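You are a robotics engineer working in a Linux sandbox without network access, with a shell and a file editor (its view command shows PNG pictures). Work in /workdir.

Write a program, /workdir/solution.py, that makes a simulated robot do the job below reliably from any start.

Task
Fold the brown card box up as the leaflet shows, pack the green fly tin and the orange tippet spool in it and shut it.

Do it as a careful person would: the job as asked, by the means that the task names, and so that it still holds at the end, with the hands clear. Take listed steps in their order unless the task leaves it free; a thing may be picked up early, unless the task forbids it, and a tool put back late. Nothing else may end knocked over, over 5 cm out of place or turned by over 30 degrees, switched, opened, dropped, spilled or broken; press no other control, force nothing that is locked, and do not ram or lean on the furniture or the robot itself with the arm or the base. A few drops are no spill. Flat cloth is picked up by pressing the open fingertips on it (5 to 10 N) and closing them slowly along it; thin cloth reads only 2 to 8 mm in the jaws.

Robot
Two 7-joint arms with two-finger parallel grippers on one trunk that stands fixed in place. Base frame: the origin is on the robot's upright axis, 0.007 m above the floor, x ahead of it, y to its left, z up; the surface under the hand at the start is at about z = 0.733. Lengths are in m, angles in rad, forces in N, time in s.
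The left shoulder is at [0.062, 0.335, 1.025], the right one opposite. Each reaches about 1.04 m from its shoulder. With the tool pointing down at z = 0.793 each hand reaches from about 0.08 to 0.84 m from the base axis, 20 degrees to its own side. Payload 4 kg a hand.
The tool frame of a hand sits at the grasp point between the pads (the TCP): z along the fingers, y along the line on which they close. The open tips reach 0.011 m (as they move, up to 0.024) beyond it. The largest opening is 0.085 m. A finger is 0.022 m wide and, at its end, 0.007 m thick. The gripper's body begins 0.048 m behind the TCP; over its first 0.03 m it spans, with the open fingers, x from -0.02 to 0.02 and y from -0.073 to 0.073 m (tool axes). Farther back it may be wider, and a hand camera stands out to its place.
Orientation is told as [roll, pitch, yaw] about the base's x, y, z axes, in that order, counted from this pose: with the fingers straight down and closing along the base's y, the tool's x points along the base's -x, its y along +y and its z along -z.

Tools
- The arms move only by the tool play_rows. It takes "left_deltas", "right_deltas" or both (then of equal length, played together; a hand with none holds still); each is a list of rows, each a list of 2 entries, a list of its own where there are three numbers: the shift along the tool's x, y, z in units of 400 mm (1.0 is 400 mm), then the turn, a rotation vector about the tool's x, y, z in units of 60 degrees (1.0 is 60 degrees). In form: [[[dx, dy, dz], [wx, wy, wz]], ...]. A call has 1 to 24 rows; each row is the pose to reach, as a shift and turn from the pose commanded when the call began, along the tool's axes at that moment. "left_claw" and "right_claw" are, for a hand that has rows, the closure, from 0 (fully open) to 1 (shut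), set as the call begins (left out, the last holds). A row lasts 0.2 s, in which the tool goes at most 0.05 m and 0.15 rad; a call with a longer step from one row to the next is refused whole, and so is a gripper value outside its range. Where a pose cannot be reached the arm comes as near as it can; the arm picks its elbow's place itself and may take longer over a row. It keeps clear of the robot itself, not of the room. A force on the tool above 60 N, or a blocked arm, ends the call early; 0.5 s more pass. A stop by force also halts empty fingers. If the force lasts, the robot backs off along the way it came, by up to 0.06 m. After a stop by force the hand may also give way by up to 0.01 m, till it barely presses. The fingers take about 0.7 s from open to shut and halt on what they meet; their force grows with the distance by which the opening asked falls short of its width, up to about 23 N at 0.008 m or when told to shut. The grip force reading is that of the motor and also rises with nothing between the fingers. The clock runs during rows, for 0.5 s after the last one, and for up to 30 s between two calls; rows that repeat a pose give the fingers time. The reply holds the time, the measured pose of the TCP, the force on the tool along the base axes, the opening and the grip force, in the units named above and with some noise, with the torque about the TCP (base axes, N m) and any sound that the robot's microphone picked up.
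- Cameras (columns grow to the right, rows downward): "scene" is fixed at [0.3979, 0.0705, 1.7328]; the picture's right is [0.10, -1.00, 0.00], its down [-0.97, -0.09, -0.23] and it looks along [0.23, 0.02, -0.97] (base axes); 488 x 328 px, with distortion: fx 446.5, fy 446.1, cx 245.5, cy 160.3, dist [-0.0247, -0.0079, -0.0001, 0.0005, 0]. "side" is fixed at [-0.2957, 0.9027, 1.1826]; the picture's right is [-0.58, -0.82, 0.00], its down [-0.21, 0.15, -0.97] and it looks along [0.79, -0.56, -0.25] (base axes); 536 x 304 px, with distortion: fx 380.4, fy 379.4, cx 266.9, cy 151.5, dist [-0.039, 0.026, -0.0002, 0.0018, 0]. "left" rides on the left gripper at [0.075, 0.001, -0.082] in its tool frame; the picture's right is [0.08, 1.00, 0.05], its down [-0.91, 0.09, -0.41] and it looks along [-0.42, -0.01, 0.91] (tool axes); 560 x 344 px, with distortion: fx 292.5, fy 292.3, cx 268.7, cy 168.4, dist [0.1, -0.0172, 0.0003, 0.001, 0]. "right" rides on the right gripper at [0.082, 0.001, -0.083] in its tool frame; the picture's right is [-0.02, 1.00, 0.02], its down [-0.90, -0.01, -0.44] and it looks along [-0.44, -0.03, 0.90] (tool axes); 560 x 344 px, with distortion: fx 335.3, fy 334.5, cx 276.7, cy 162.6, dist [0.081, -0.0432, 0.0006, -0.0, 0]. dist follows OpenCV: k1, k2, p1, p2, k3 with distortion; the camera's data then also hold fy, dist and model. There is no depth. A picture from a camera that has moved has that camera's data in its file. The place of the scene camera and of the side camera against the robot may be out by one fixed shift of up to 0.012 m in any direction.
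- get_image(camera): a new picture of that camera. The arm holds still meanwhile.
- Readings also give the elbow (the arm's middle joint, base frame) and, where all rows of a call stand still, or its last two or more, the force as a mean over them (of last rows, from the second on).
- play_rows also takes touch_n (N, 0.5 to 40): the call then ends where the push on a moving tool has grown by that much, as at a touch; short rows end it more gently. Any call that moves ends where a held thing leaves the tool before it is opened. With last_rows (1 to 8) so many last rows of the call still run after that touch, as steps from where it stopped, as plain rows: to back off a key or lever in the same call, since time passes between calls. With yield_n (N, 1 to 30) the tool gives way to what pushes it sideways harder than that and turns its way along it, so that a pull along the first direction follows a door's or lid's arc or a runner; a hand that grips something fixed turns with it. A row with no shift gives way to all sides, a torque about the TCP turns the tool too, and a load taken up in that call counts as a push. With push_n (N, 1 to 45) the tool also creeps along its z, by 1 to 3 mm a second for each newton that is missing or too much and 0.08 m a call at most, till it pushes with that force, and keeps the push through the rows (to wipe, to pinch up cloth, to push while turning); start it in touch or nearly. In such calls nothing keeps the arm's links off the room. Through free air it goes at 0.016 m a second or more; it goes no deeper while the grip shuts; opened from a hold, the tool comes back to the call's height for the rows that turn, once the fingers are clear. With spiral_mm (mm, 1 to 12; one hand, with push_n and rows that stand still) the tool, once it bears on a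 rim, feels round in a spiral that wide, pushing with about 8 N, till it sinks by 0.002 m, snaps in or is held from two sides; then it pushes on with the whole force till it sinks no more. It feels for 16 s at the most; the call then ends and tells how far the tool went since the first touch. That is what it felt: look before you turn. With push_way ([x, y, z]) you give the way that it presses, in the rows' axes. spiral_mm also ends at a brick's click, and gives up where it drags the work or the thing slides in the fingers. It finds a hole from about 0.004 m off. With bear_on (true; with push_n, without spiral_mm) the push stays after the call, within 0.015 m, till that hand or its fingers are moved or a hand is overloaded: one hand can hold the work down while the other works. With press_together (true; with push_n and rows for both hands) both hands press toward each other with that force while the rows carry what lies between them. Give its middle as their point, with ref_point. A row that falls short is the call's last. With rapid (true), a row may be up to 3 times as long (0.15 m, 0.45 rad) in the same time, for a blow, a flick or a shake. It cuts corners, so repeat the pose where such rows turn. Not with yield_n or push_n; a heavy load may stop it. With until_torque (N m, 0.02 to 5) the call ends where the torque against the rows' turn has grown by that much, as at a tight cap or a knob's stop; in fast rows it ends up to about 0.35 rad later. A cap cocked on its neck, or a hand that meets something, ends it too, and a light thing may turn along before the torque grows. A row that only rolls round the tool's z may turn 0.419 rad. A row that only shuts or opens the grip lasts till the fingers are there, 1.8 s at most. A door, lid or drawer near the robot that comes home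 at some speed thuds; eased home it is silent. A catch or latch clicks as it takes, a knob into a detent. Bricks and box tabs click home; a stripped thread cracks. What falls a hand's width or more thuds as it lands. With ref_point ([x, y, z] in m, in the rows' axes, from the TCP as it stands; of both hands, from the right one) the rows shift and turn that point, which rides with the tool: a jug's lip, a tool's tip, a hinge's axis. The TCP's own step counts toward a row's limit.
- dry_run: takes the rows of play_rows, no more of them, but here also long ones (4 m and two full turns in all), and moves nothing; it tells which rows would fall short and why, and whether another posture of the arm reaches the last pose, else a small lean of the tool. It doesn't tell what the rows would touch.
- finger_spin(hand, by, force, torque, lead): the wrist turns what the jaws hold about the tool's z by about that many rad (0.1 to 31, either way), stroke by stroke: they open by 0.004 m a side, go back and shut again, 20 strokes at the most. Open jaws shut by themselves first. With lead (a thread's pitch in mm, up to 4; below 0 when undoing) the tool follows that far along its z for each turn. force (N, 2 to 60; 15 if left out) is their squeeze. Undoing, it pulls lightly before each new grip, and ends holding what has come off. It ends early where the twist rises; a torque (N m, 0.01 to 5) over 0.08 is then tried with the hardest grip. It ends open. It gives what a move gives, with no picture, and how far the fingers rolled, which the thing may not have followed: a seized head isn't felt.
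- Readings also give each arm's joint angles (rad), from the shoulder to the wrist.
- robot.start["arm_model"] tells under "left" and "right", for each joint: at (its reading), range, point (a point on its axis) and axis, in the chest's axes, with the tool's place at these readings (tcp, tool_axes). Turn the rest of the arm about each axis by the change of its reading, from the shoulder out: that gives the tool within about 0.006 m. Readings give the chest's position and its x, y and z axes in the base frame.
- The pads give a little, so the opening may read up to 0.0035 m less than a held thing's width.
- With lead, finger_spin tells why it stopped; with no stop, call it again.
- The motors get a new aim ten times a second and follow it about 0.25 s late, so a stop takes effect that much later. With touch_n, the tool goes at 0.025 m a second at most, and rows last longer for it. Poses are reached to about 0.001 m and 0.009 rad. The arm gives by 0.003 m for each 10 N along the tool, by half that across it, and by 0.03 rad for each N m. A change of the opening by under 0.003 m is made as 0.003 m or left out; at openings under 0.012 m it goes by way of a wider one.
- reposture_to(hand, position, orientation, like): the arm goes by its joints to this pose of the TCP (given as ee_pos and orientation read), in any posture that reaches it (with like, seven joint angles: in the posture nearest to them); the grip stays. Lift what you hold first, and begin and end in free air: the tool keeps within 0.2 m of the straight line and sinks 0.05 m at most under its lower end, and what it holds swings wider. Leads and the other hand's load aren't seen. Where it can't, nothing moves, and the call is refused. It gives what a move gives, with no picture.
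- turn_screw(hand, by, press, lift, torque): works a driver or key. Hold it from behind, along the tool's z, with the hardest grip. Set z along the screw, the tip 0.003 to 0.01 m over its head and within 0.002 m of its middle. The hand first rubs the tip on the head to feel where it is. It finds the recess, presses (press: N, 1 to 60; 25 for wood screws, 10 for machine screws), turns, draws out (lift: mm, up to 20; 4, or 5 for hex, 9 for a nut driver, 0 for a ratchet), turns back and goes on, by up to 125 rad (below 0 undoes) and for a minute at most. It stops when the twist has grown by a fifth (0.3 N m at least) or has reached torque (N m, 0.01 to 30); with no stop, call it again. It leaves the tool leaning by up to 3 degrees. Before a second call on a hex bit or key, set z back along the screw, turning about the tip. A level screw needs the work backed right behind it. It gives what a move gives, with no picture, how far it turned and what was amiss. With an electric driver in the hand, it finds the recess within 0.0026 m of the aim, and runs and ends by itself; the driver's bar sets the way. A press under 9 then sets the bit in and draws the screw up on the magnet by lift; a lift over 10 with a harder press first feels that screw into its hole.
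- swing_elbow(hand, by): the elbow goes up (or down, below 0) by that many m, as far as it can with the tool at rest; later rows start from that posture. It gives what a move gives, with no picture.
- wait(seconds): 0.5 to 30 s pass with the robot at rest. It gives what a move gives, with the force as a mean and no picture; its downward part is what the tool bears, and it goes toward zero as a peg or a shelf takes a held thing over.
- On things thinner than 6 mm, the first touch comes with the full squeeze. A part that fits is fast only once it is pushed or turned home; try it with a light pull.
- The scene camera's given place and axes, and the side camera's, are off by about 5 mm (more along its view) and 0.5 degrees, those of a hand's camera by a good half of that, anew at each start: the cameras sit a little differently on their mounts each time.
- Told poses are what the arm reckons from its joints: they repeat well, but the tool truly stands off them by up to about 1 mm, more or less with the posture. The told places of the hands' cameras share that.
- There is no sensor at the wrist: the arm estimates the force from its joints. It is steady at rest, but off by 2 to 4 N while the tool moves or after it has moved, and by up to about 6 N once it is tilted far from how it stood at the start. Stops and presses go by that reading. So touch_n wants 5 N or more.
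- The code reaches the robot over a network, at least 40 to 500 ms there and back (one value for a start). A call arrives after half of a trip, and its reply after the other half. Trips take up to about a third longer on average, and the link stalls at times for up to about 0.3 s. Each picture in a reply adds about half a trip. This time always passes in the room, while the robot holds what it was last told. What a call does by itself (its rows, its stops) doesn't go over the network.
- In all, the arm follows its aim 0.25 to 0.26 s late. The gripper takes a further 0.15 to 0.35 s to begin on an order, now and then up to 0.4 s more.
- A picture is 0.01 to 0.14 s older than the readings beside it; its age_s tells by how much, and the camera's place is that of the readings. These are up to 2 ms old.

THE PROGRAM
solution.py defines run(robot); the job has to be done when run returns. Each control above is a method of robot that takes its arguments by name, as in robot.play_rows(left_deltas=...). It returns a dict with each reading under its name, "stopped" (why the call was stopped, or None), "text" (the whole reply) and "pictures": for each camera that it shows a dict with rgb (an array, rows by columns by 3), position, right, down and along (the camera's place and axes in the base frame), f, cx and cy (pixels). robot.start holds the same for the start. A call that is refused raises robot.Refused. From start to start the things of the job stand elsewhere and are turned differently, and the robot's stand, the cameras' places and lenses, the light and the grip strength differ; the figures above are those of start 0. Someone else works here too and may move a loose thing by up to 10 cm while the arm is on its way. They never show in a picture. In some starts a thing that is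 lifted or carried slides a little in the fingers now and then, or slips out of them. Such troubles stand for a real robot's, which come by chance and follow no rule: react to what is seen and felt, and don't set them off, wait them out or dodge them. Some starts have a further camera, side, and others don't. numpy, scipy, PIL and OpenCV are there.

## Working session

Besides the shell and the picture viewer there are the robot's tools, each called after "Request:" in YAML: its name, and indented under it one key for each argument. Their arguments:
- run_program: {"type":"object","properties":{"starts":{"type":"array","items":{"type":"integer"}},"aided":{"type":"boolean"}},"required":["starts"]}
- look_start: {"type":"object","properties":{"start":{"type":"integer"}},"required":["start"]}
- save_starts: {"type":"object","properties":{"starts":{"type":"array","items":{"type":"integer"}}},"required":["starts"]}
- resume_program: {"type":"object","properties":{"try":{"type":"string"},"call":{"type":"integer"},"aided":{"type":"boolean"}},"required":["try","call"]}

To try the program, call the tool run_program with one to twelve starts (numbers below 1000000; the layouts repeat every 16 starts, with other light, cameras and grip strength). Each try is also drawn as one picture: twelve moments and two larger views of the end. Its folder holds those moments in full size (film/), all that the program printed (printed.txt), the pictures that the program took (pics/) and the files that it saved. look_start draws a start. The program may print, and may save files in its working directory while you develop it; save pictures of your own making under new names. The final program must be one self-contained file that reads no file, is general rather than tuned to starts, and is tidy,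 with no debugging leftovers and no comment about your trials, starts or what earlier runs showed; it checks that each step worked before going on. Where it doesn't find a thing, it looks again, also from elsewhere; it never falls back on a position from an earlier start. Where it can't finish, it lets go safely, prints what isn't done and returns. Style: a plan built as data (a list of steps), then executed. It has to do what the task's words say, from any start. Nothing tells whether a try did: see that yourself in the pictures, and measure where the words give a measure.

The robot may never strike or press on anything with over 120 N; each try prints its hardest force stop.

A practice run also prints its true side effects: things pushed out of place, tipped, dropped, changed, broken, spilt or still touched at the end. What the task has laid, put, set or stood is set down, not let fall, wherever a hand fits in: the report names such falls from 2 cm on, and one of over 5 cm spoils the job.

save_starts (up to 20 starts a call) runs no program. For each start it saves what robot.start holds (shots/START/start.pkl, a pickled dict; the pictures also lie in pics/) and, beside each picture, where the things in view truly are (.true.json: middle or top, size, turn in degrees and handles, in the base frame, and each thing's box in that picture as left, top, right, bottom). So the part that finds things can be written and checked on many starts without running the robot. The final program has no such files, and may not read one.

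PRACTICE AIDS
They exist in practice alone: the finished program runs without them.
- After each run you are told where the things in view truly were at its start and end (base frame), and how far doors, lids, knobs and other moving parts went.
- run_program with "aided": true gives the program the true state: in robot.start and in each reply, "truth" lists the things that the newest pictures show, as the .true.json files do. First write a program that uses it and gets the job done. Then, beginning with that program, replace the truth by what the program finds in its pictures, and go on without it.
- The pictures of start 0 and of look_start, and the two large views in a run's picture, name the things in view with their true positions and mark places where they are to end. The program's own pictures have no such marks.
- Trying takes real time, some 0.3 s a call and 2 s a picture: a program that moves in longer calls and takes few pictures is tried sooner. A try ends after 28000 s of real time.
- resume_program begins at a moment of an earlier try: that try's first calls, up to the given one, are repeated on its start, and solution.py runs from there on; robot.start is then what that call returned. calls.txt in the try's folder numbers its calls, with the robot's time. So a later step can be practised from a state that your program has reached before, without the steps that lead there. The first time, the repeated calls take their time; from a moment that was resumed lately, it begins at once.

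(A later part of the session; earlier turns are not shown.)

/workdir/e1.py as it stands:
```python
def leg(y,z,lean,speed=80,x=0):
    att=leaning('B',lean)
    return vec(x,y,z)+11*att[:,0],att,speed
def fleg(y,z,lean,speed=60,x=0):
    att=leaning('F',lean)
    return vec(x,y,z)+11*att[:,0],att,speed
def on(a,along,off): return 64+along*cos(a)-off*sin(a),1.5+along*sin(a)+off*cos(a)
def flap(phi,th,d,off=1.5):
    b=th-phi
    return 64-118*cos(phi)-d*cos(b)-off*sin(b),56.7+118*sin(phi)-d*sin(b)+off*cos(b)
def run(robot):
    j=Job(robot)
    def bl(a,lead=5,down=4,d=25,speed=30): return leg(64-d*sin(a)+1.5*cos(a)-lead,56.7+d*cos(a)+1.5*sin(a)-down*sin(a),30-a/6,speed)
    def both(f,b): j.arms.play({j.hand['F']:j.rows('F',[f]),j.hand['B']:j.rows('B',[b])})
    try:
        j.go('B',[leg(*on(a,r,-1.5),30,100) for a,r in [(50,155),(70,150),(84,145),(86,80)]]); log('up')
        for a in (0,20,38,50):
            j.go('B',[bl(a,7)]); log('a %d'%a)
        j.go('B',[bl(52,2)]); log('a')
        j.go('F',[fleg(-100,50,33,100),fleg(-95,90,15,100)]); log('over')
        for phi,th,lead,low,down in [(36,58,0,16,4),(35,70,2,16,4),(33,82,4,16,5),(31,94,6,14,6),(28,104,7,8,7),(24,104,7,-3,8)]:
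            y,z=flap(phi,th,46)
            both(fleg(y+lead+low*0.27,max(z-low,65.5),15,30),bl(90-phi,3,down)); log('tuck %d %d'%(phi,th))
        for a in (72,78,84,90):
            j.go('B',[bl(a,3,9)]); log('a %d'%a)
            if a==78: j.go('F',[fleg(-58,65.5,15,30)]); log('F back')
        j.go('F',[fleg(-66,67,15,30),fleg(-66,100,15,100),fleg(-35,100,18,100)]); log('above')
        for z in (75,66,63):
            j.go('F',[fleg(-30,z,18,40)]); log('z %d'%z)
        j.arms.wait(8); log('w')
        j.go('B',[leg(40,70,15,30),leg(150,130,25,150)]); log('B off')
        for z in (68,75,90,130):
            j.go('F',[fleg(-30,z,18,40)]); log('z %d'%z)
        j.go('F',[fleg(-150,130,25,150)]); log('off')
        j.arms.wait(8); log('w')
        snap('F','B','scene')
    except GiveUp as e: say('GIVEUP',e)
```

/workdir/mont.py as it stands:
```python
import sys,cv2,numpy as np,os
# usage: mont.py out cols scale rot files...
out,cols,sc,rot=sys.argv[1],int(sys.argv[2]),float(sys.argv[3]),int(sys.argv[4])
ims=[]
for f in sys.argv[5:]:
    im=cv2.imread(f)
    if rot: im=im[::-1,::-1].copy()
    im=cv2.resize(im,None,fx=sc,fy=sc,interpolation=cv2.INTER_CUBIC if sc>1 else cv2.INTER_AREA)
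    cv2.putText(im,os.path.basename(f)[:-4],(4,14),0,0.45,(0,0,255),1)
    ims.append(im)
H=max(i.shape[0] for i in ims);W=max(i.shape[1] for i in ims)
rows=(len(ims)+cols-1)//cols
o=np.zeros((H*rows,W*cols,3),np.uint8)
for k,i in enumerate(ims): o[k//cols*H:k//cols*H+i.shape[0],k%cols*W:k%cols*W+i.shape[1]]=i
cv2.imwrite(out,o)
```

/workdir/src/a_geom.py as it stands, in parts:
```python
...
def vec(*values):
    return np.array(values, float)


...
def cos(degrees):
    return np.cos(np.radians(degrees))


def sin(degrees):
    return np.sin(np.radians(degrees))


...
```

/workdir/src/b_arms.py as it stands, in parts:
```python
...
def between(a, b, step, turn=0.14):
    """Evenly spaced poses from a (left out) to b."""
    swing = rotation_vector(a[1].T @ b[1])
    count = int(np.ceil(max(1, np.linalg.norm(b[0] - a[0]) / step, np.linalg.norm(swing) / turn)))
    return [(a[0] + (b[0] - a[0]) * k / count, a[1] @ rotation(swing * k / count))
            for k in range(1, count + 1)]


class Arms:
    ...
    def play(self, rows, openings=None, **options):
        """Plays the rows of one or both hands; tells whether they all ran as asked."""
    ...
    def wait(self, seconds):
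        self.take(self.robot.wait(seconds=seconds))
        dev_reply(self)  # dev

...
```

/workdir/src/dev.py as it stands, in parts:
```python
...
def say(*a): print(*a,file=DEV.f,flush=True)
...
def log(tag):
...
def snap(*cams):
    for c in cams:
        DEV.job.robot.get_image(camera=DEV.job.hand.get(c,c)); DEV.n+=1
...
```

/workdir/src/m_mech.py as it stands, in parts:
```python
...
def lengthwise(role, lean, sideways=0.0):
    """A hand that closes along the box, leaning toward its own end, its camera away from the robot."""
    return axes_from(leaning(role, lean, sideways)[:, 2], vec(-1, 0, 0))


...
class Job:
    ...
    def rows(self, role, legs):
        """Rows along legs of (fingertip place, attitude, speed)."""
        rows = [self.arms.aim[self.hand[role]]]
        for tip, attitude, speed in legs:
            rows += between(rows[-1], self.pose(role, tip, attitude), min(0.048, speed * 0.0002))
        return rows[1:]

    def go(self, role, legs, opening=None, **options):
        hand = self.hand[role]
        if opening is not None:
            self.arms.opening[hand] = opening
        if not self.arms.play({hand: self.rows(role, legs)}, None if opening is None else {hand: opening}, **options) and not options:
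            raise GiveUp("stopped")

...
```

Request:
resume_program:
  try: "034_start10"
  call: 231
  aided: true

```text
start 10: the program ran to its end; ended at 476 s after 33 calls; force stops 0; side effects: none; picture: runs/035_start10/film.png
truly, at the start (base frame, m): brown card box middle [0.519, 0.074, 0.735], turned 176.0 degrees; green fly tin middle [0.593, 0.405, 0.741], turned -45.0 degrees; brown card box inside top [0.519, 0.072, 0.736], turned 176.0 degrees; orange tippet spool middle [0.659, -0.314, 0.741], turned -74.0 degrees; brown card box lid flap middle [0.5, -0.185, 0.735], turned to -0.0 degrees (shut 90.0, open 0.0); brown card box lid middle [0.506, -0.104, 0.735], turned to -0.0 degrees (shut 90.0, open 0.0); brown card box left lid wing middle [0.613, -0.114, 0.735], turned to 0.0 degrees (shut 90.0, open 0.0); brown card box back wall middle [0.512, -0.017, 0.735], turned to -0.0 degrees (shut 90.0, open 0.0); brown card box right lid wing middle [0.399, -0.099, 0.735], turned to 0.0 degrees (shut 90.0, open 0.0); brown card box inner wall middle [0.53, 0.227, 0.735], turned to -0.0 degrees (shut 90.0, open 0.0); brown card box left back ear middle [0.631, -0.024, 0.735], turned to 0.0 degrees (shut 90.0, open 0.0); brown card box wall top middle [0.528, 0.197, 0.735], turned to -0.0 degrees (shut 90.0, open 0.0); brown card box front wall middle [0.525, 0.166, 0.735], turned to -0.0 degrees (shut 90.0, open 0.0); brown card box right back ear middle [0.394, -0.007, 0.735], turned to 0.0 degrees (shut 90.0, open 0.0); brown card box right front ear middle [0.407, 0.173, 0.735], turned to -0.0 degrees (shut 90.0, open 0.0); brown card box left front ear middle [0.644, 0.156, 0.735], turned to -0.0 degrees (shut 90.0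, open 0.0)
truly, at the end (base frame, m): brown card box middle [0.53, 0.156, 0.735], turned 177.0 degrees; green fly tin middle [0.593, 0.405, 0.741], turned -45.0 degrees; brown card box inside top [0.53, 0.154, 0.736], turned 177.0 degrees; brown card box wall top middle [0.533, 0.217, 0.79], turned to 93.8 degrees (shut 90.0, open 0.0); brown card box front wall middle [0.533, 0.22, 0.762], turned to 89.5 degrees (shut 90.0, open 0.0); brown card box inner wall middle [0.533, 0.213, 0.762], turned to 85.4 degrees (shut 90.0, open 0.0); brown card box lid flap middle [0.525, 0.039, 0.906], turned to 58.2 degrees (shut 90.0, open 0.0); brown card box lid middle [0.525, 0.039, 0.833], turned to 25.7 degrees (shut 90.0, open 0.0); brown card box left side middle [0.622, 0.152, 0.762], turned to 89.7 degrees (shut 90.0, open 0.0); brown card box right side middle [0.439, 0.161, 0.762], turned to 89.9 degrees (shut 90.0, open 0.0); brown card box right lid wing middle [0.442, 0.062, 0.841], turned to 100.2 degrees (shut 90.0, open 0.0); brown card box left lid wing middle [0.608, 0.053, 0.841], turned to 102.9 degrees (shut 90.0, open 0.0); brown card box left back ear middle [0.589, 0.091, 0.762], turned to 88.1 degrees (shut 90.0, open 0.0); brown card box right back ear middle [0.465, 0.097, 0.762], turned to 87.9 degrees (shut 90.0, open 0.0); brown card box back wall middle [0.526, 0.074, 0.755], turned to 48.4 degrees (shut 90.0, open 0.0); box leaflet middle [0.844, 0.082, 0.866], turned -72.0 degrees
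truly, parts that move: brown card box lid flap turns from 90 (shut) to 0 (open) degrees: -0 at the start, -0 to 106.5 on the way, 58.2 at the end; brown card box lid turns from 90 (shut) to 0 (open) degrees: -0 at the start, -0 to 50.5 on the way, 25.7 at the end; brown card box left lid wing turns from 90 (shut) to 0 (open) degrees: 0 at the start, 0 to 103.2 on the way, 102.9 at the end; brown card box back wall turns from 90 (shut) to 0 (open) degrees: -0 at the start, -0 to 90.5 on the way, 48.4 at the end; brown card box right lid wing turns from 90 (shut) to 0 (open) degrees: 0 at the start, 0 to 103 on the way, 100.2 at the end; brown card box inner wall turns from 90 (shut) to 0 (open) degrees: -0 at the start, -0 to 85.4 on the way, 85.4 at the end; brown card box left back ear turns from 90 (shut) to 0 (open) degrees: 0 at the start, 0 to 92 on the way, 88.1 at the end; brown card box wall top turns from 90 (shut) to 0 (open) degrees: -0 at the start, -0 to 94 on the way, 93.8 at the end
```

```bash
cd /workdir && ./L ; python3 mont.py v/a.png 2 1.2 0 $(ls -d runs/* | tail -1)/pics/*.png
```

```text
#232 427s up: F[-0.2 -74.5 42.1]f[1 -4 0] B[-0.7 80.6 75.3]f[-1 2 -2] box[-1 1 1]177 BW=85 FL=57 FW=90 IW=85 LBE=89 LID=4 LS=90 LW=103 RBE=89 RS=90 RW=100 WT=94 
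#233 428s a 0: F[-0.3 -75.6 41.9]f[1 -4 0] B[-0.5 69.7 76.2]f[-1 4 -1] box[-1 -1 2]177 tilt1 BW=90 FW=90 LBE=90 LID=7 RBE=90 
#234 429s a 20: F[-0.9 -77.8 42.1]f[2 -6 1] B[-1.7 63.3 74.9]f[-1 7 1] box[-2 -3 1]177 LID=17 
#235 430s a 38: F[-1.0 -78.1 42.1]f[1 -7 1] B[-1.6 55.9 71.0]f[-2 7 1] box[-2 -4 1]177 LID=37 
#236 431s a 50: F[-1.1 -77.8 42.1]f[1 -6 1] B[-1.5 51.5 68.0]f[-1 5 2] box[-2 -4 1]177 LID=50 
#237 432s a: F[-0.8 -75.9 42.1]f[1 -4 1] B[-0.8 53.1 68.7]f[-1 3 2] box[-2 -2 1]177  
#238 433s over: F[-0.0 -106.1 87.4]f[0 -2 1] B[-0.7 52.4 69.2]f[-1 2 3] box[-2 -4 1]177 FW=90 LID=47 
#239 435s tuck 36 58: F[-0.4 -81.0 92.0]f[1 -0 0] B[-0.6 51.5 68.4]f[-2 2 3] box[-2 -5 1]177 LID=49 
#240 436s tuck 35 70: F[0.5 -75.8 80.4]f[0 -1 1] B[-0.6 51.5 68.4]f[-2 2 3] box[-2 -5 1]177 FL=59 
#241 437s tuck 33 82: F[0.2 -68.9 68.6]f[-1 -4 -0] B[-0.7 51.1 68.7]f[1 5 7] box[-2 -5 1]177 FL=78 LID=48 
#242 438s tuck 31 94: F[0.1 -61.2 62.4]f[0 -5 1] B[-0.7 51.3 68.9]f[1 6 10] box[-2 -5 1]177 FL=92 LID=47 
#243 439s tuck 28 104: F[0.4 -55.4 62.4]f[-1 -6 1] B[-1.9 49.6 69.7]f[2 7 14] box[-2 -8 1]178 FL=102 LID=44 
#244 440s tuck 24 104: F[0.6 -58.5 61.6]f[0 -4 0] B[-2.2 49.0 69.0]f[2 7 18] box[-2 -8 1]178 FL=98 LID=46 
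#245 441s a 72: F[0.6 -59.0 61.3]f[-0 -4 0] B[-2.2 48.8 69.0]f[3 10 23] box[-2 -8 1]178  
#246 441s a 78: F[0.2 -59.9 60.9]f[-1 -4 0] B[-3.7 47.1 69.3]f[4 10 26] box[-3 -10 1]178 FL=100 
#247 442s F back: F[1.3 -69.7 60.9]f[1 -4 -0] B[-4.0 46.1 68.1]f[2 8 24] box[-3 -10 1]178 FL=88 LID=49 
#248 443s a 84: F[1.2 -70.0 60.8]f[1 -4 -0] B[-4.1 46.1 68.1]f[3 8 26] box[-3 -10 1]178  
#249 444s a 90: F[1.0 -70.4 60.6]f[1 -5 -0] B[-4.0 46.0 68.3]f[5 10 32] box[-3 -10 1]178 FL=88 
#250 446s above: F[0.5 -44.6 96.3]f[0 -2 0] B[-0.5 46.4 46.8]f[-0 -0 -0] box[1 -79 1]177 BW=58 FL=59 LBE=88 LID=28 RBE=88 
#251 448s z 75: F[0.1 -40.5 71.8]f[1 -2 1] B[0.1 46.4 46.4]f[-0 0 0] box[2 -80 1]177  
#252 448s z 66: F[0.2 -40.3 62.6]f[1 -2 -2] B[0.2 46.4 46.4]f[-0 0 -0] box[2 -80 1]177  
#253 449s z 63: F[0.2 -40.9 59.0]f[1 -0 -2] B[0.2 46.4 46.4]f[-0 0 -0] box[2 -80 1]177  
#254 458s w: F[0.2 -40.4 59.8]f[0 -0 -2] B[0.2 46.4 46.4]f[-0 0 -0] box[2 -80 1]177  
#255 461s B off: F[0.2 -40.5 59.8]f[1 0 -1] B[0.1 159.4 124.5]f[-2 2 -1] box[2 -80 1]177 BW=48 LID=26 
#256 462s z 68: F[0.7 -40.5 64.6]f[0 -1 -0] B[0.1 159.5 124.5]f[-2 2 -1] box[2 -80 1]177  
#257 463s z 75: F[-0.3 -41.0 72.2]f[0 -1 -2] B[0.1 159.4 124.6]f[-1 2 -1] box[2 -80 1]177  
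#258 464s z 90: F[0.0 -41.2 86.8]f[1 -1 -2] B[0.1 159.4 124.6]f[-1 2 -1] box[2 -80 1]177  
#259 466s z 130: F[0.2 -41.0 127.0]f[0 -1 1] B[0.1 159.4 124.6]f[-1 2 -1] box[2 -80 1]177  
#260 467s off: F[-0.2 -160.1 125.9]f[2 -1 -0] B[0.0 159.5 124.6]f[-2 2 -1] box[2 -80 1]177  
#261 476s w: F[-0.3 -159.9 125.8]f[2 -1 1] B[0.1 159.5 124.6]f[-2 2 -1] box[2 -80 1]177  
```

```bash
cd /workdir && python3 - <<'E'
s=open('e1.py').read()
a=s.index("def run")
s=s[:a]+'''def run(robot):
    j=Job(robot)
    def bl(a,lead=5,down=2,d=58,speed=40): return leg(64-d*sin(a)+1.5*cos(a)-lead,56.7+d*cos(a)+1.5*sin(a)-down*sin(a),30-a/6,speed)
    def both(f,b):
        rf,rb=j.rows('F',[f]),j.rows('B',[b]); n=max(len(rf),len(rb))
        j.arms.play({j.hand[r]:between(j.arms.aim[j.hand[r]],R[-1],np.linalg.norm(R[-1][0]-j.arms.aim[j.hand[r]][0])/(n-.5)+1e-9) for r,R in (('F',rf),('B',rb))})
    try:
        j.go('F',[fleg(-67,53,33,30),fleg(-64,53,33,30)])
        j.go('B',[leg(*on(a,r,-1.5),30,100) for a,r in [(50,155),(70,150),(84,145),(86,120)]]); log('up')
        for a in (0,20,40,60):
            j.go('B',[bl(a,4,d=63-a/12)]); log('a %d'%a)
        j.go('B',[bl(61,0)]); log('a')
        j.go('F',[fleg(-100,55,33,100),fleg(-105,120,20,120),fleg(*flap(30,57,33,12),15,100)]); log('over')
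        for phi,th,lead in [(30,62,0),(29,75,1),(28,88,2),(26,100,3),(24,105,3),(20,105,3)]:
            y,z=flap(phi,th,33)
            both(fleg(y+lead,max(z,65.5),15,30),bl(90-phi,lead,3)); log('tuck %d %d'%(phi,th))
        for a,y in [(75,-53),(80,-59),(85,-64),(89,-64)]:
            both(fleg(y,66,15,30),bl(a,2,3)); log('a %d'%a)
        j.go('F',[fleg(-66,85,15,100),fleg(-42,85,22,100)]); log('above')
        for z in (70,64):
            j.go('F',[fleg(-30,z,22,40)]); log('z %d'%z)
        j.arms.wait(8); log('w')
        j.go('B',[leg(10,75,15,30),leg(150,130,25,150)]); log('B off')
        for z in (68,75,90,130):
            j.go('F',[fleg(-30,z,22,40)]); log('z %d'%z)
        j.go('F',[fleg(-150,130,25,150)]); log('off')
        j.arms.wait(8); log('w')
        snap('F','B','scene')
    except GiveUp as e: say('GIVEUP',e)
'''
open('e1.py','w').write(s)
E
./B 34 231
```

```text
(no output)
```

Request:
resume_program:
  try: "034_start10"
  call: 231
  aided: true

```text
start 10: the program ran to its end; ended at 473 s after 32 calls; force stops 0; side effects: none; picture: runs/036_start10/film.png
truly, at the start (base frame, m): brown card box middle [0.519, 0.074, 0.735], turned 176.0 degrees; green fly tin middle [0.593, 0.405, 0.741], turned -45.0 degrees; brown card box inside top [0.519, 0.072, 0.736], turned 176.0 degrees; orange tippet spool middle [0.659, -0.314, 0.741], turned -74.0 degrees; brown card box lid flap middle [0.5, -0.185, 0.735], turned to -0.0 degrees (shut 90.0, open 0.0); brown card box lid middle [0.506, -0.104, 0.735], turned to -0.0 degrees (shut 90.0, open 0.0); brown card box left lid wing middle [0.613, -0.114, 0.735], turned to 0.0 degrees (shut 90.0, open 0.0); brown card box back wall middle [0.512, -0.017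, 0.735], turned to -0.0 degrees (shut 90.0, open 0.0); brown card box right lid wing middle [0.399, -0.099, 0.735], turned to 0.0 degrees (shut 90.0, open 0.0); brown card box inner wall middle [0.53, 0.227, 0.735], turned to -0.0 degrees (shut 90.0, open 0.0); brown card box left back ear middle [0.631, -0.024, 0.735], turned to 0.0 degrees (shut 90.0, open 0.0); brown card box wall top middle [0.528, 0.197, 0.735], turned to -0.0 degrees (shut 90.0, open 0.0); brown card box front wall middle [0.525, 0.166, 0.735], turned to -0.0 degrees (shut 90.0, open 0.0); brown card box right back ear middle [0.394, -0.007, 0.735], turned to 0.0 degrees (shut 90.0, open 0.0); brown card box right front ear middle [0.407, 0.173, 0.735], turned to -0.0 degrees (shut 90.0, open 0.0); brown card box left front ear middle [0.644, 0.156, 0.735], turned to -0.0 degrees (shut 90.0, open 0.0)
truly, at the end (base frame, m): brown card box middle [0.53, 0.071, 0.735], turned 178.0 degrees; green fly tin middle [0.593, 0.405, 0.741], turned -45.0 degrees; brown card box inside top [0.53, 0.069, 0.736], turned 178.0 degrees; orange tippet spool middle [0.659, -0.314, 0.741], turned -74.0 degrees; brown card box lid middle [0.527, -0.016, 0.834], turned to 53.2 degrees (shut 90.0, open 0.0); brown card box lid flap middle [0.528, 0.01, 0.911], turned to 19.6 degrees (shut 90.0, open 0.0); brown card box right lid wing middle [0.444, 0.007, 0.833], turned to 100.2 degrees (shut 90.0, open 0.0); brown card box left lid wing middle [0.61, 0.001, 0.833], turned to 102.9 degrees (shut 90.0, open 0.0); brown card box wall top middle [0.532, 0.132, 0.79], turned to 93.8 degrees (shut 90.0, open 0.0); brown card box back wall middle [0.527, -0.011, 0.756], turned to 49.5 degrees (shut 90.0, open 0.0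); brown card box front wall middle [0.532, 0.135, 0.762], turned to 89.5 degrees (shut 90.0, open 0.0); brown card box inner wall middle [0.532, 0.128, 0.762], turned to 85.4 degrees (shut 90.0, open 0.0); brown card box right back ear middle [0.465, 0.012, 0.762], turned to 88.0 degrees (shut 90.0, open 0.0); brown card box left back ear middle [0.59, 0.007, 0.762], turned to 88.2 degrees (shut 90.0, open 0.0); brown card box right side middle [0.438, 0.074, 0.762], turned to 89.9 degrees (shut 90.0, open 0.0); brown card box left side middle [0.621, 0.068, 0.762], turned to 89.7 degrees (shut 90.0, open 0.0)
truly, parts that move: brown card box lid flap turns from 90 (shut) to 0 (open) degrees: -0 at the start, -3.4 to 86.8 on the way, 19.6 at the end; brown card box lid turns from 90 (shut) to 0 (open) degrees: -0 at the start, -0 to 90.9 on the way, 53.2 at the end; brown card box left lid wing turns from 90 (shut) to 0 (open) degrees: 0 at the start, 0 to 102.9 on the way, 102.9 at the end; brown card box back wall turns from 90 (shut) to 0 (open) degrees: -0 at the start, -0 to 90.5 on the way, 49.5 at the end; brown card box right lid wing turns from 90 (shut) to 0 (open) degrees: 0 at the start, 0 to 100.2 on the way, 100.2 at the end; brown card box inner wall turns from 90 (shut) to 0 (open) degrees: -0 at the start, -0 to 85.4 on the way, 85.4 at the end; brown card box left back ear turns from 90 (shut) to 0 (open) degrees: 0 at the start, 0 to 90.1 on the way, 88.2 at the end; brown card box wall top turns from 90 (shut) to 0 (open) degrees: -0 at the start, -0 to 93.9 on the way, 93.8 at the end
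```

```bash
cd /workdir && ./L ; python3 mont.py v/a.png 2 1.2 0 $(ls -d runs/* | tail -1)/pics/*.png
```

```text
#233 427s up: F[-0.3 -73.3 47.4]f[4 -1 0] B[-0.9 83.2 114.4]f[-0 1 -1] box[-1 2 1]177 BW=85 FL=57 FW=90 IW=85 LBE=89 LID=4 LS=90 LW=103 RBE=89 RS=90 RW=100 WT=94 
#234 428s a 0: F[-0.3 -73.3 47.3]f[3 -1 0] B[-0.9 70.7 113.5]f[-1 2 -1] box[-1 2 1]177 BW=90 
#235 429s a 20: F[-0.4 -73.7 47.4]f[3 -2 -1] B[-1.3 51.4 109.3]f[-1 3 0] box[-1 1 1]177 FW=90 LBE=90 LID=22 RBE=90 
#236 430s a 40: F[-0.2 -73.4 47.5]f[3 -2 0] B[-0.5 33.4 97.4]f[-2 2 0] box[-1 1 1]177 LID=42 
#237 431s a 60: F[-0.2 -73.4 47.5]f[3 -2 0] B[-0.4 20.9 81.6]f[-1 1 0] box[-1 2 1]177 LID=62 
#238 432s a: F[-0.3 -72.8 47.5]f[2 -1 1] B[-0.5 24.0 81.1]f[-1 1 0] box[-1 2 1]177 FW=90 
#239 434s over: F[-0.3 -84.3 109.2]f[2 -1 1] B[-0.5 24.1 80.6]f[-1 1 0] box[-1 2 1]177  
#240 435s tuck 30 62: F[-0.2 -77.1 96.5]f[1 -2 -1] B[-0.5 24.1 80.7]f[-1 1 0] box[-1 2 1]177  
#241 436s tuck 29 75: F[0.3 -73.3 88.4]f[0 -1 1] B[-0.3 23.8 79.5]f[-1 2 -1] box[-1 3 1]177 FL=68 LID=63 
#242 437s tuck 28 88: F[-0.3 -66.9 81.2]f[1 -3 0] B[-0.8 22.1 79.1]f[-2 2 0] box[-1 5 1]177 FL=79 LID=65 
#243 438s tuck 26 100: F[0.3 -61.1 74.5]f[1 -5 1] B[-0.5 20.9 77.4]f[-1 3 1] box[-0 7 1]177 FL=87 LID=68 
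#244 439s tuck 24 105: F[-0.0 -60.3 73.8]f[2 -8 8] B[-0.8 20.8 77.1]f[-1 5 3] box[-0 8 1]177 FL=85 LID=69 
#245 440s tuck 20 105: F[-1.7 -62.9 69.3]f[3 -10 12] B[-0.8 19.9 76.9]f[2 9 10] box[-0 8 1]177 FL=86 LID=68 
#246 441s a 75: F[-1.3 -64.6 66.7]f[1 -5 6] B[-1.3 19.3 77.2]f[4 10 16] box[-1 8 1]177  
#247 442s a 80: F[-0.2 -69.5 64.3]f[1 -2 3] B[-3.7 16.0 76.7]f[3 9 21] box[-3 5 1]178 FL=85 
#248 443s a 85: F[0.7 -74.6 62.6]f[1 -0 0] B[-2.9 13.4 62.8]f[-1 2 8] box[-3 5 1]178 FL=37 LID=85 
#249 444s a 89: F[0.3 -74.9 63.1]f[0 -1 -0] B[-3.0 13.1 62.1]f[-0 3 13] box[-3 5 1]178 FL=33 
#250 445s above: F[0.1 -51.6 81.0]f[1 -1 0] B[-3.0 13.1 62.0]f[-0 3 13] box[-3 5 1]178 FL=31 LID=86 
#251 446s z 70: F[-0.2 -41.8 67.0]f[1 -5 4] B[-3.0 14.1 61.4]f[0 4 12] box[-3 5 1]178 BW=90 FL=21 LID=88 
#252 447s z 64: F[0.0 -40.2 64.0]f[2 -3 9] B[-3.0 15.1 59.9]f[-2 4 10] box[-3 5 1]178 BW=88 FL=-3 LID=91 
#253 455s w: F[-0.1 -40.3 64.0]f[3 -3 9] B[-3.1 14.9 59.9]f[-2 4 10] box[-3 5 1]178  
#254 458s B off: F[-0.2 -40.0 64.0]f[3 -3 10] B[0.0 160.2 125.2]f[-0 -0 -1] box[-3 5 1]178  
#255 459s z 68: F[-0.3 -39.9 65.0]f[2 -1 3] B[-0.1 159.8 124.7]f[-0 -0 -1] box[-3 5 1]178 FL=3 
#256 460s z 75: F[0.1 -39.5 71.0]f[2 -2 1] B[-0.1 159.9 124.7]f[-0 -0 -1] box[-3 5 1]178 BW=87 FL=15 LID=88 
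#257 461s z 90: F[0.0 -39.6 86.2]f[1 -0 -1] B[-0.1 159.8 124.7]f[-0 -0 -1] box[-3 5 1]178 LID=81 
#258 462s z 130: F[-0.2 -40.2 126.8]f[1 -1 -1] B[-0.1 159.8 124.7]f[-0 -0 -1] box[-3 5 1]178 BW=84 FL=16 LBE=89 LID=66 RBE=89 
#259 464s off: F[0.2 -159.9 125.0]f[-0 -1 0] B[-0.1 159.9 124.7]f[-0 -1 -1] box[-3 5 1]178 BW=50 FL=20 LBE=88 LID=53 RBE=88 
#260 473s w: F[0.2 -159.9 125.0]f[0 -1 0] B[-0.1 159.9 124.7]f[-0 -1 -1] box[-3 5 1]178  
```

```bash
cd /workdir && python3 - <<'E'
s=open('e1.py').read()
a=s.index("        j.go('F',[fleg(-67,53"); b=s.index("        for a,y in [(75")
s=s[:a]+'''        for y,z,a,lead in [(-68,101,61,0),(-60,94,62,2),(-52,89,63,4),(-44,85,64,5),(-38,81,65,5),(-41,73,69,5),(-45,66,73,5)]:
            both(fleg(y,z,15,30),bl(a,lead,4)); log('tuck %d %d'%(y,z))
'''+s[b:].replace("(75,-53)","(77,-53)").replace("(80,-59)","(81,-59)")
open('e1.py','w').write(s)
E
./B 36 239
```

```text
(no output)
```

Request:
resume_program:
  try: "036_start10"
  call: 239
  aided: true

```text
start 10: the program ran to its end; ended at 474 s after 25 calls; force stops 0; side effects: none; picture: runs/037_start10/film.png
truly, at the start (base frame, m): brown card box middle [0.519, 0.074, 0.735], turned 176.0 degrees; green fly tin middle [0.593, 0.405, 0.741], turned -45.0 degrees; brown card box inside top [0.519, 0.072, 0.736], turned 176.0 degrees; orange tippet spool middle [0.659, -0.314, 0.741], turned -74.0 degrees; brown card box lid flap middle [0.5, -0.185, 0.735], turned to -0.0 degrees (shut 90.0, open 0.0); brown card box lid middle [0.506, -0.104, 0.735], turned to -0.0 degrees (shut 90.0, open 0.0); brown card box left lid wing middle [0.613, -0.114, 0.735], turned to 0.0 degrees (shut 90.0, open 0.0); brown card box back wall middle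 [0.512, -0.017, 0.735], turned to -0.0 degrees (shut 90.0, open 0.0); brown card box right lid wing middle [0.399, -0.099, 0.735], turned to 0.0 degrees (shut 90.0, open 0.0); brown card box inner wall middle [0.53, 0.227, 0.735], turned to -0.0 degrees (shut 90.0, open 0.0); brown card box left back ear middle [0.631, -0.024, 0.735], turned to 0.0 degrees (shut 90.0, open 0.0); brown card box wall top middle [0.528, 0.197, 0.735], turned to -0.0 degrees (shut 90.0, open 0.0); brown card box front wall middle [0.525, 0.166, 0.735], turned to -0.0 degrees (shut 90.0, open 0.0); brown card box right back ear middle [0.394, -0.007, 0.735], turned to 0.0 degrees (shut 90.0, open 0.0); brown card box right front ear middle [0.407, 0.173, 0.735], turned to -0.0 degrees (shut 90.0, open 0.0); brown card box left front ear middle [0.644, 0.156, 0.735], turned to -0.0 degrees (shut 90.0, open 0.0)
truly, at the end (base frame, m): brown card box middle [0.528, 0.058, 0.735], turned 177.0 degrees; green fly tin middle [0.593, 0.405, 0.741], turned -45.0 degrees; brown card box inside top [0.528, 0.056, 0.736], turned 177.0 degrees; orange tippet spool middle [0.659, -0.314, 0.741], turned -74.0 degrees; brown card box lid middle [0.522, -0.032, 0.835], turned to 50.6 degrees (shut 90.0, open 0.0); brown card box lid flap middle [0.524, -0.003, 0.906], turned to 44.8 degrees (shut 90.0, open 0.0); brown card box right lid wing middle [0.44, -0.007, 0.834], turned to 100.2 degrees (shut 90.0, open 0.0); brown card box left lid wing middle [0.606, -0.017, 0.834], turned to 102.9 degrees (shut 90.0, open 0.0); brown card box back wall middle [0.523, -0.024, 0.756], turned to 49.3 degrees (shut 90.0, open 0.0); brown card box wall top middle [0.531, 0.119, 0.79], turned to 93.8 degrees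 (shut 90.0, open 0.0); brown card box right back ear middle [0.462, 0.0, 0.762], turned to 88.0 degrees (shut 90.0, open 0.0); brown card box left back ear middle [0.586, -0.007, 0.762], turned to 88.2 degrees (shut 90.0, open 0.0); brown card box front wall middle [0.531, 0.122, 0.762], turned to 89.5 degrees (shut 90.0, open 0.0); brown card box inner wall middle [0.531, 0.115, 0.762], turned to 85.5 degrees (shut 90.0, open 0.0); brown card box right side middle [0.436, 0.063, 0.762], turned to 89.9 degrees (shut 90.0, open 0.0); brown card box left side middle [0.619, 0.052, 0.762], turned to 89.7 degrees (shut 90.0, open 0.0)
truly, parts that move: brown card box lid flap turns from 90 (shut) to 0 (open) degrees: -0 at the start, -0 to 66.2 on the way, 44.8 at the end; brown card box lid turns from 90 (shut) to 0 (open) degrees: -0 at the start, -0 to 86.7 on the way, 50.6 at the end; brown card box left lid wing turns from 90 (shut) to 0 (open) degrees: 0 at the start, 0 to 102.9 on the way, 102.9 at the end; brown card box back wall turns from 90 (shut) to 0 (open) degrees: -0 at the start, -0 to 90.5 on the way, 49.3 at the end; brown card box right lid wing turns from 90 (shut) to 0 (open) degrees: 0 at the start, 0 to 100.2 on the way, 100.2 at the end; brown card box inner wall turns from 90 (shut) to 0 (open) degrees: -0 at the start, -0 to 85.5 on the way, 85.5 at the end; brown card box left back ear turns from 90 (shut) to 0 (open) degrees: 0 at the start, 0 to 90.1 on the way, 88.2 at the end; brown card box wall top turns from 90 (shut) to 0 (open) degrees: -0 at the start, -0 to 93.9 on the way, 93.8 at the end
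```

```bash
cd /workdir && ./L ; python3 mont.py v/a.png 2 1.2 0 $(ls -d runs/* | tail -1)/pics/*.png
```

```text
#240 435s tuck -68 101: F[0.4 -78.4 98.1]f[0 -1 -0] B[-0.6 24.0 79.6]f[-1 1 1] box[-1 2 1]177 BW=90 FL=57 FW=90 IW=85 LBE=90 LID=63 LS=90 LW=103 RBE=90 RS=90 RW=100 WT=94 
#241 436s tuck -60 94: F[0.2 -70.7 91.5]f[0 -3 1] B[-0.9 22.4 77.7]f[-1 2 -0] box[-1 1 1]177 FL=63 LID=64 
#242 437s tuck -52 89: F[0.7 -62.6 86.4]f[1 -3 -0] B[-0.4 19.1 76.9]f[-1 1 0] box[-1 6 1]177 FL=66 LID=68 
#243 438s tuck -44 85: F[0.1 -55.1 82.5]f[-0 -4 -0] B[-1.1 17.8 76.7]f[-0 1 1] box[-2 13 1]177 BW=90 LID=72 
#244 439s tuck -38 81: F[0.5 -48.9 78.4]f[0 -4 2] B[-0.9 17.8 75.3]f[-2 1 0] box[-1 17 1]177 BW=88 FL=65 LID=77 
#245 440s tuck -41 73: F[-0.6 -51.3 70.2]f[-1 -0 1] B[-0.8 15.7 71.6]f[-1 0 2] box[-2 18 1]177 FL=58 LID=80 
#246 441s tuck -45 66: F[0.3 -55.1 63.7]f[2 0 1] B[-1.0 14.2 68.3]f[-1 -0 2] box[-2 18 1]177 BW=90 FL=56 LID=82 
#247 442s a 77: F[0.2 -63.9 63.8]f[1 -2 -1] B[-1.1 15.2 66.7]f[-1 -0 4] box[-2 18 1]177 BW=88 FL=47 LID=85 
#248 443s a 81: F[0.2 -68.9 63.3]f[2 -3 -1] B[-1.0 13.8 64.5]f[-0 -0 7] box[-2 18 1]177 BW=89 FL=39 LID=86 
#249 444s a 85: F[0.9 -74.3 63.5]f[1 -2 -1] B[-0.7 13.1 63.1]f[1 -0 11] box[-2 18 1]177 FL=32 
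#250 445s a 89: F[0.5 -74.3 63.6]f[1 -2 -1] B[-0.9 12.7 62.1]f[1 1 14] box[-2 18 1]177 BW=90 FL=25 LID=86 
#251 446s above: F[-0.1 -52.5 81.2]f[1 -1 1] B[-0.9 12.6 61.9]f[1 1 14] box[-2 18 1]177 FL=23 
#252 447s z 70: F[0.7 -40.1 66.0]f[2 -1 1] B[-0.9 12.6 61.8]f[1 1 13] box[-2 18 1]177 FL=22 
#253 448s z 64: F[0.6 -40.0 63.0]f[2 -1 6] B[-0.9 12.6 61.8]f[1 1 14] box[-2 18 1]177  
#254 456s w: F[0.5 -40.0 62.9]f[2 -1 6] B[-1.0 12.6 61.8]f[1 1 14] box[-2 18 1]177  
#255 459s B off: F[0.4 -39.9 62.8]f[2 -1 6] B[-0.1 160.3 125.3]f[-1 1 -2] box[-2 18 1]177 FL=25 FW=90 
#256 460s z 68: F[0.5 -39.9 64.3]f[2 0 1] B[-0.6 159.5 125.3]f[-1 1 -1] box[-2 18 1]177 FL=32 FW=90 LID=86 
#257 461s z 75: F[0.2 -40.1 71.4]f[1 -0 -0] B[-0.6 159.5 125.3]f[-1 1 -1] box[-2 18 1]177 BW=88 FL=40 LID=84 
#258 462s z 90: F[0.3 -40.8 86.5]f[1 -1 -1] B[-0.6 159.5 125.3]f[-1 1 -1] box[-2 18 1]177 BW=86 LID=77 
#259 463s z 130: F[-0.0 -39.6 126.4]f[1 -1 1] B[-0.6 159.5 125.3]f[-1 1 -1] box[-2 18 1]177 BW=83 FL=44 LBE=89 LID=60 RBE=89 
#260 465s off: F[0.4 -159.3 125.7]f[0 1 2] B[-0.6 159.6 125.3]f[-1 1 -1] box[-2 18 1]177 BW=49 LBE=88 LID=51 RBE=88 
#261 474s w: F[0.0 -159.7 125.4]f[1 -1 0] B[-0.6 159.4 125.3]f[-1 1 -1] box[-2 18 1]177  
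```

```bash
cd /workdir && python3 - <<'E'
s=open('e1.py').read()
a=s.index("def run")
s=s[:a]+'''def run(robot):
    j=Job(robot)
    def front(y,z,lean=32,speed=80):
        att=lengthwise('B',lean)
        return vec(0,y+50*cos(lean),z-50*sin(lean)),att,speed
    def rear(y,z,lean=32,speed=40):
        att=lengthwise('B',lean)
        return vec(0,y-42.5*cos(lean),z+42.5*sin(lean)),att,speed
    def both(f,b):
        rf,rb=j.rows('F',[f]),j.rows('B',[b]); n=max(len(rf),len(rb))
        j.arms.play({j.hand[r]:between(j.arms.aim[j.hand[r]],R[-1],np.linalg.norm(R[-1][0]-j.arms.aim[j.hand[r]][0])/(n-.5)+1e-9) for r,R in (('F',rf),('B',rb))})
    try:
        j.go('F',[fleg(-67,53,33,30),fleg(-65,53,33,30)])
        j.go('B',[front(205,105)],85); log('turned')
        j.go('B',[front(*on(a,r,-1.5),32,100) for a,r in [(50,157),(70,155),(84,150)]]); log('up')
        for a in (0,20,40,55):
            d=90-a/4
            j.go('B',[front(64-d*sin(a)+1.5*cos(a)-2,56.7+d*cos(a)+1.5*sin(a),32,60)]); log('a %d'%a)
        j.go('B',[rear(74,52),rear(66,51)]); log('straddle')
        j.go('F',[fleg(-100,55,33,100),fleg(-105,120,20,120),fleg(*flap(29,57,33,12),15,100)]); log('over')
        for y,z,by,bz,l in [(-68,99,66,51,32),(-60,92,65,51,32),(-52,86,64,50,32),(-44,81,63,49,32),(-44,73,63,46,31),(-46,66,63,44,28),(-53,66,63,43,24),(-60,66,64,43,21)]:
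            both(fleg(y,z,15,30),rear(by,bz,l)); log('tuck %d %d'%(y,z))
        j.go('F',[fleg(-66,68,15,60),fleg(-66,95,15,100),fleg(-35,95,25,100)]); log('above')
        for z in (76,68,62):
            j.go('F',[fleg(-32,z,25,40)]); log('z %d'%z)
        j.arms.wait(8); log('w')
        j.go('B',[rear(75,50,24),rear(190,130,25,150)]); log('B off')
        for z in (70,77,90,130):
            j.go('F',[fleg(-32,z,25,40)]); log('z %d'%z)
        j.go('F',[fleg(-150,130,25,150)]); log('off')
        j.arms.wait(8); log('w')
        snap('F','B','scene')
    except GiveUp as e: say('GIVEUP',e)
'''
open('e1.py','w').write(s)
E
./B 34 231
```

```text
(no output)
```

Request:
resume_program:
  try: "034_start10"
  call: 231
  aided: true

```text
start 10: the program ran to its end; ended at 476 s after 32 calls; force stops 0; side effects: none; picture: runs/038_start10/film.png
truly, at the start (base frame, m): brown card box middle [0.519, 0.074, 0.735], turned 176.0 degrees; green fly tin middle [0.593, 0.405, 0.741], turned -45.0 degrees; brown card box inside top [0.519, 0.072, 0.736], turned 176.0 degrees; orange tippet spool middle [0.659, -0.314, 0.741], turned -74.0 degrees; brown card box lid flap middle [0.5, -0.185, 0.735], turned to -0.0 degrees (shut 90.0, open 0.0); brown card box lid middle [0.506, -0.104, 0.735], turned to -0.0 degrees (shut 90.0, open 0.0); brown card box left lid wing middle [0.613, -0.114, 0.735], turned to 0.0 degrees (shut 90.0, open 0.0); brown card box back wall middle [0.512, -0.017, 0.735], turned to -0.0 degrees (shut 90.0, open 0.0); brown card box right lid wing middle [0.399, -0.099, 0.735], turned to 0.0 degrees (shut 90.0, open 0.0); brown card box inner wall middle [0.53, 0.227, 0.735], turned to -0.0 degrees (shut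 90.0, open 0.0); brown card box left back ear middle [0.631, -0.024, 0.735], turned to 0.0 degrees (shut 90.0, open 0.0); brown card box wall top middle [0.528, 0.197, 0.735], turned to -0.0 degrees (shut 90.0, open 0.0); brown card box front wall middle [0.525, 0.166, 0.735], turned to -0.0 degrees (shut 90.0, open 0.0); brown card box right back ear middle [0.394, -0.007, 0.735], turned to 0.0 degrees (shut 90.0, open 0.0); brown card box right front ear middle [0.407, 0.173, 0.735], turned to -0.0 degrees (shut 90.0, open 0.0); brown card box left front ear middle [0.644, 0.156, 0.735], turned to -0.0 degrees (shut 90.0, open 0.0)
truly, at the end (base frame, m): brown card box middle [0.527, 0.079, 0.735], turned 177.0 degrees; green fly tin middle [0.593, 0.405, 0.741], turned -45.0 degrees; orange tippet spool middle [0.659, -0.314, 0.741], turned -74.0 degrees; brown card box wall top middle [0.53, 0.14, 0.79], turned to 93.9 degrees (shut 90.0, open 0.0); brown card box front wall middle [0.531, 0.143, 0.762], turned to 89.5 degrees (shut 90.0, open 0.0); brown card box back wall middle [0.523, 0.014, 0.762], turned to 87.9 degrees (shut 90.0, open 0.0); brown card box inner wall middle [0.53, 0.136, 0.762], turned to 85.3 degrees (shut 90.0, open 0.0); brown card box lid flap middle [0.53, 0.131, 0.761], turned to 85.1 degrees (shut 90.0, open 0.0); brown card box left front ear middle [0.593, 0.136, 0.762], turned to 89.6 degrees (shut 90.0, open 0.0); brown card box right back ear middle [0.461, 0.022, 0.762], turned to 89.5 degrees (shut 90.0, open 0.0); brown card box left back ear middle [0.585, 0.014, 0.762], turned to 89.5 degrees (shut 90.0, open 0.0); brown card box lid middle [0.526, 0.072, 0.787], turned to 94.7 degrees (shut 90.0, open 0.0); brown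 card box left lid wing middle [0.609, 0.069, 0.767], turned to 102.3 degrees (shut 90.0, open 0.0); brown card box right lid wing middle [0.443, 0.079, 0.767], turned to 100.2 degrees (shut 90.0, open 0.0); brown card box left side middle [0.618, 0.073, 0.762], turned to 89.7 degrees (shut 90.0, open 0.0); brown card box right side middle [0.435, 0.084, 0.762], turned to 89.9 degrees (shut 90.0, open 0.0)
truly, parts that move: brown card box lid flap turns from 90 (shut) to 0 (open) degrees: -0 at the start, -0 to 113 on the way, 85.1 at the end; brown card box lid turns from 90 (shut) to 0 (open) degrees: -0 at the start, -0 to 94.7 on the way, 94.7 at the end; brown card box left lid wing turns from 90 (shut) to 0 (open) degrees: 0 at the start, 0 to 102.9 on the way, 102.3 at the end; brown card box back wall turns from 90 (shut) to 0 (open) degrees: -0 at the start, -0 to 90.5 on the way, 87.9 at the end; brown card box right lid wing turns from 90 (shut) to 0 (open) degrees: 0 at the start, 0 to 100.2 on the way, 100.2 at the end; brown card box inner wall turns from 90 (shut) to 0 (open) degrees: -0 at the start, -0 to 85.3 on the way, 85.3 at the end; brown card box left back ear turns from 90 (shut) to 0 (open) degrees: 0 at the start, 0 to 90 on the way, 89.5 at the end; brown card box wall top turns from 90 (shut) to 0 (open) degrees: -0 at the start, -0 to 93.9 on the way, 93.9 at the end
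```

```bash
cd /workdir && ./L ; python3 mont.py v/a.png 2 1.2 0 $(ls -d runs/* | tail -1)/pics/*.png
```

```text
#233 427s turned: F[-0.1 -74.2 47.0]f[2 0 2] B[-0.6 247.1 78.0]f[-1 2 -2]w85 box[-0 1 1]176 BW=44 FL=57 FW=90 IW=85 LBE=88 LS=90 LW=103 RBE=88 RS=90 RW=100 WT=94 
#234 430s up: F[-0.1 -74.3 47.1]f[2 -0 2] B[0.4 124.5 123.2]f[-2 2 -2]w85 box[1 1 1]176 BW=82 LBE=89 LID=4 RBE=89 
#235 431s a 0: F[-0.1 -74.3 47.1]f[2 -0 2] B[0.2 106.6 120.0]f[-2 1 -2]w85 box[1 1 1]176 BW=88 
#236 432s a 20: F[-0.1 -74.7 47.1]f[2 -1 2] B[-0.0 77.6 110.3]f[-3 3 -1]w85 box[-0 1 1]176 BW=90 LBE=90 LID=19 RBE=90 
#237 434s a 40: F[0.0 -74.4 47.2]f[2 -1 2] B[0.6 54.8 91.4]f[-2 3 0]w85 box[1 1 1]176 LID=40 
#238 435s a 55: F[-0.1 -74.2 47.2]f[2 -0 2] B[0.1 43.3 74.7]f[-1 2 1]w85 box[-0 1 1]177 LID=54 
#239 436s straddle: F[-0.1 -74.6 47.1]f[2 -3 2] B[0.4 30.7 72.9]f[-0 2 0]w86 box[-0 1 1]176 LID=60 
#240 438s over: F[-0.1 -84.5 106.1]f[-1 -1 -1] B[-0.0 30.6 73.2]f[-1 1 1]w85 box[0 -2 1]177 LID=59 
#241 439s tuck -68 99: F[0.3 -78.9 96.4]f[-0 -3 2] B[0.1 30.8 72.9]f[-1 1 0]w85 box[0 -1 1]177 FL=62 
#242 440s tuck -60 92: F[0.0 -71.3 89.2]f[0 -3 3] B[0.3 30.1 73.0]f[-1 2 -0]w85 box[0 -0 1]176 FL=78 LID=60 
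#243 441s tuck -52 86: F[-0.5 -63.0 83.3]f[1 -4 1] B[-0.2 29.2 72.9]f[-1 3 1]w85 box[-0 1 1]176 FL=94 LID=61 
#244 442s tuck -44 81: F[-0.3 -55.6 78.8]f[1 -4 1] B[-0.2 29.5 71.7]f[-0 5 2]w85 box[-0 1 1]177 FL=110 LID=62 
#245 443s tuck -44 73: F[0.1 -55.3 71.3]f[-1 -5 2] B[-0.5 29.5 67.9]f[-1 5 2]w85 box[-0 1 1]177 FL=113 LID=65 
#246 444s tuck -46 66: F[0.5 -57.1 63.6]f[-0 -4 0] B[-0.2 27.4 64.0]f[-1 3 2]w85 box[1 -0 1]176 LID=69 
#247 445s tuck -53 66: F[0.3 -64.0 62.5]f[1 -1 -0] B[-0.3 25.7 61.2]f[-1 4 3]w86 box[1 -0 1]177 FL=102 LID=73 
#248 446s tuck -60 66: F[0.1 -70.8 63.5]f[-0 -1 0] B[0.1 24.8 58.3]f[-0 2 1]w85 box[1 -3 1]177 BW=89 FL=97 LID=78 
#249 448s above: F[-0.1 -44.5 90.6]f[-0 -1 1] B[-0.0 25.4 57.8]f[-0 2 0]w85 box[1 -3 1]177 BW=88 FL=96 LID=80 
#250 449s z 76: F[0.2 -42.1 72.0]f[1 -0 1] B[-0.2 25.4 57.2]f[-1 1 -1]w85 box[1 -2 1]177 FL=91 LID=88 
#251 450s z 68: F[-0.5 -42.3 63.1]f[2 0 1] B[-0.3 25.1 57.5]f[-1 1 -1]w85 box[0 -3 1]177 FL=88 LID=92 
#252 451s z 62: F[-0.7 -41.9 58.3]f[1 -2 1] B[-0.3 25.2 57.4]f[-1 1 -1]w85 box[0 -3 1]177 FL=86 LID=94 
#253 459s w: F[-0.7 -41.9 58.2]f[1 -2 1] B[-0.3 25.2 57.4]f[-1 1 -1]w85 box[0 -3 1]177  
#254 462s B off: F[-0.6 -41.7 57.1]f[1 -1 0] B[0.8 152.4 147.7]f[-2 1 0]w85 box[0 -3 1]177  
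#255 462s z 70: F[-0.3 -42.2 65.4]f[2 -2 0] B[0.7 152.0 147.2]f[-2 1 0]w85 box[0 -3 1]177  
#256 463s z 77: F[0.2 -42.1 72.7]f[2 -0 1] B[0.7 152.0 147.3]f[-2 1 0]w85 box[0 -3 1]177  
#257 464s z 90: F[0.3 -41.6 85.5]f[0 -2 -1] B[0.7 152.0 147.3]f[-2 1 0]w85 box[0 -3 1]177  
#258 466s z 130: F[0.2 -41.6 126.1]f[1 -0 -1] B[0.7 152.0 147.2]f[-2 1 0]w85 box[0 -3 1]177  
#259 467s off: F[0.2 -160.0 125.7]f[2 -0 1] B[0.7 152.0 147.3]f[-2 1 0]w85 box[0 -3 1]177  
#260 476s w: F[0.2 -159.9 125.7]f[2 -0 1] B[0.7 152.1 147.2]f[-2 1 0]w85 box[0 -3 1]177  
```

View /workdir/v/a.png

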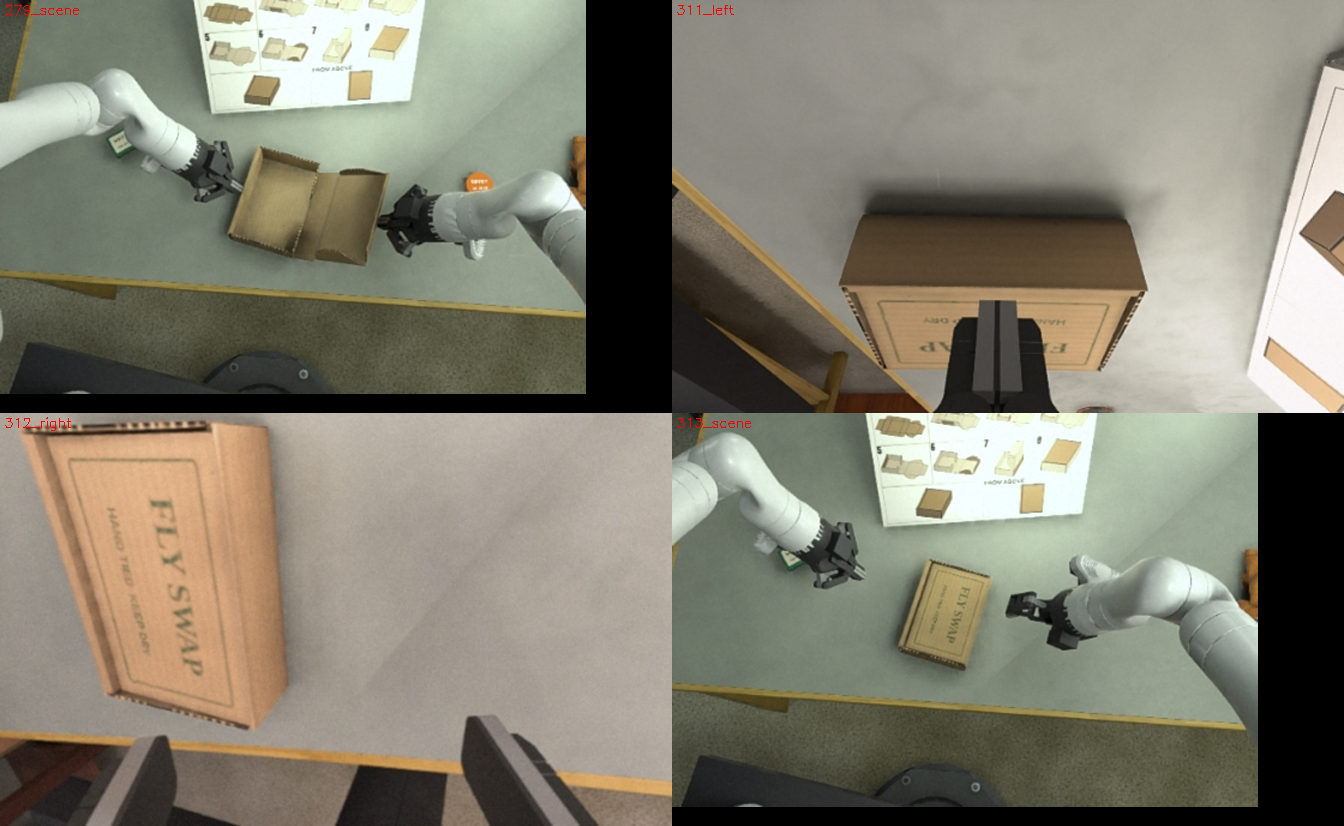

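```bash
cd /workdir && cp e1.py v/e_close.py
```

```text
(no output)
```

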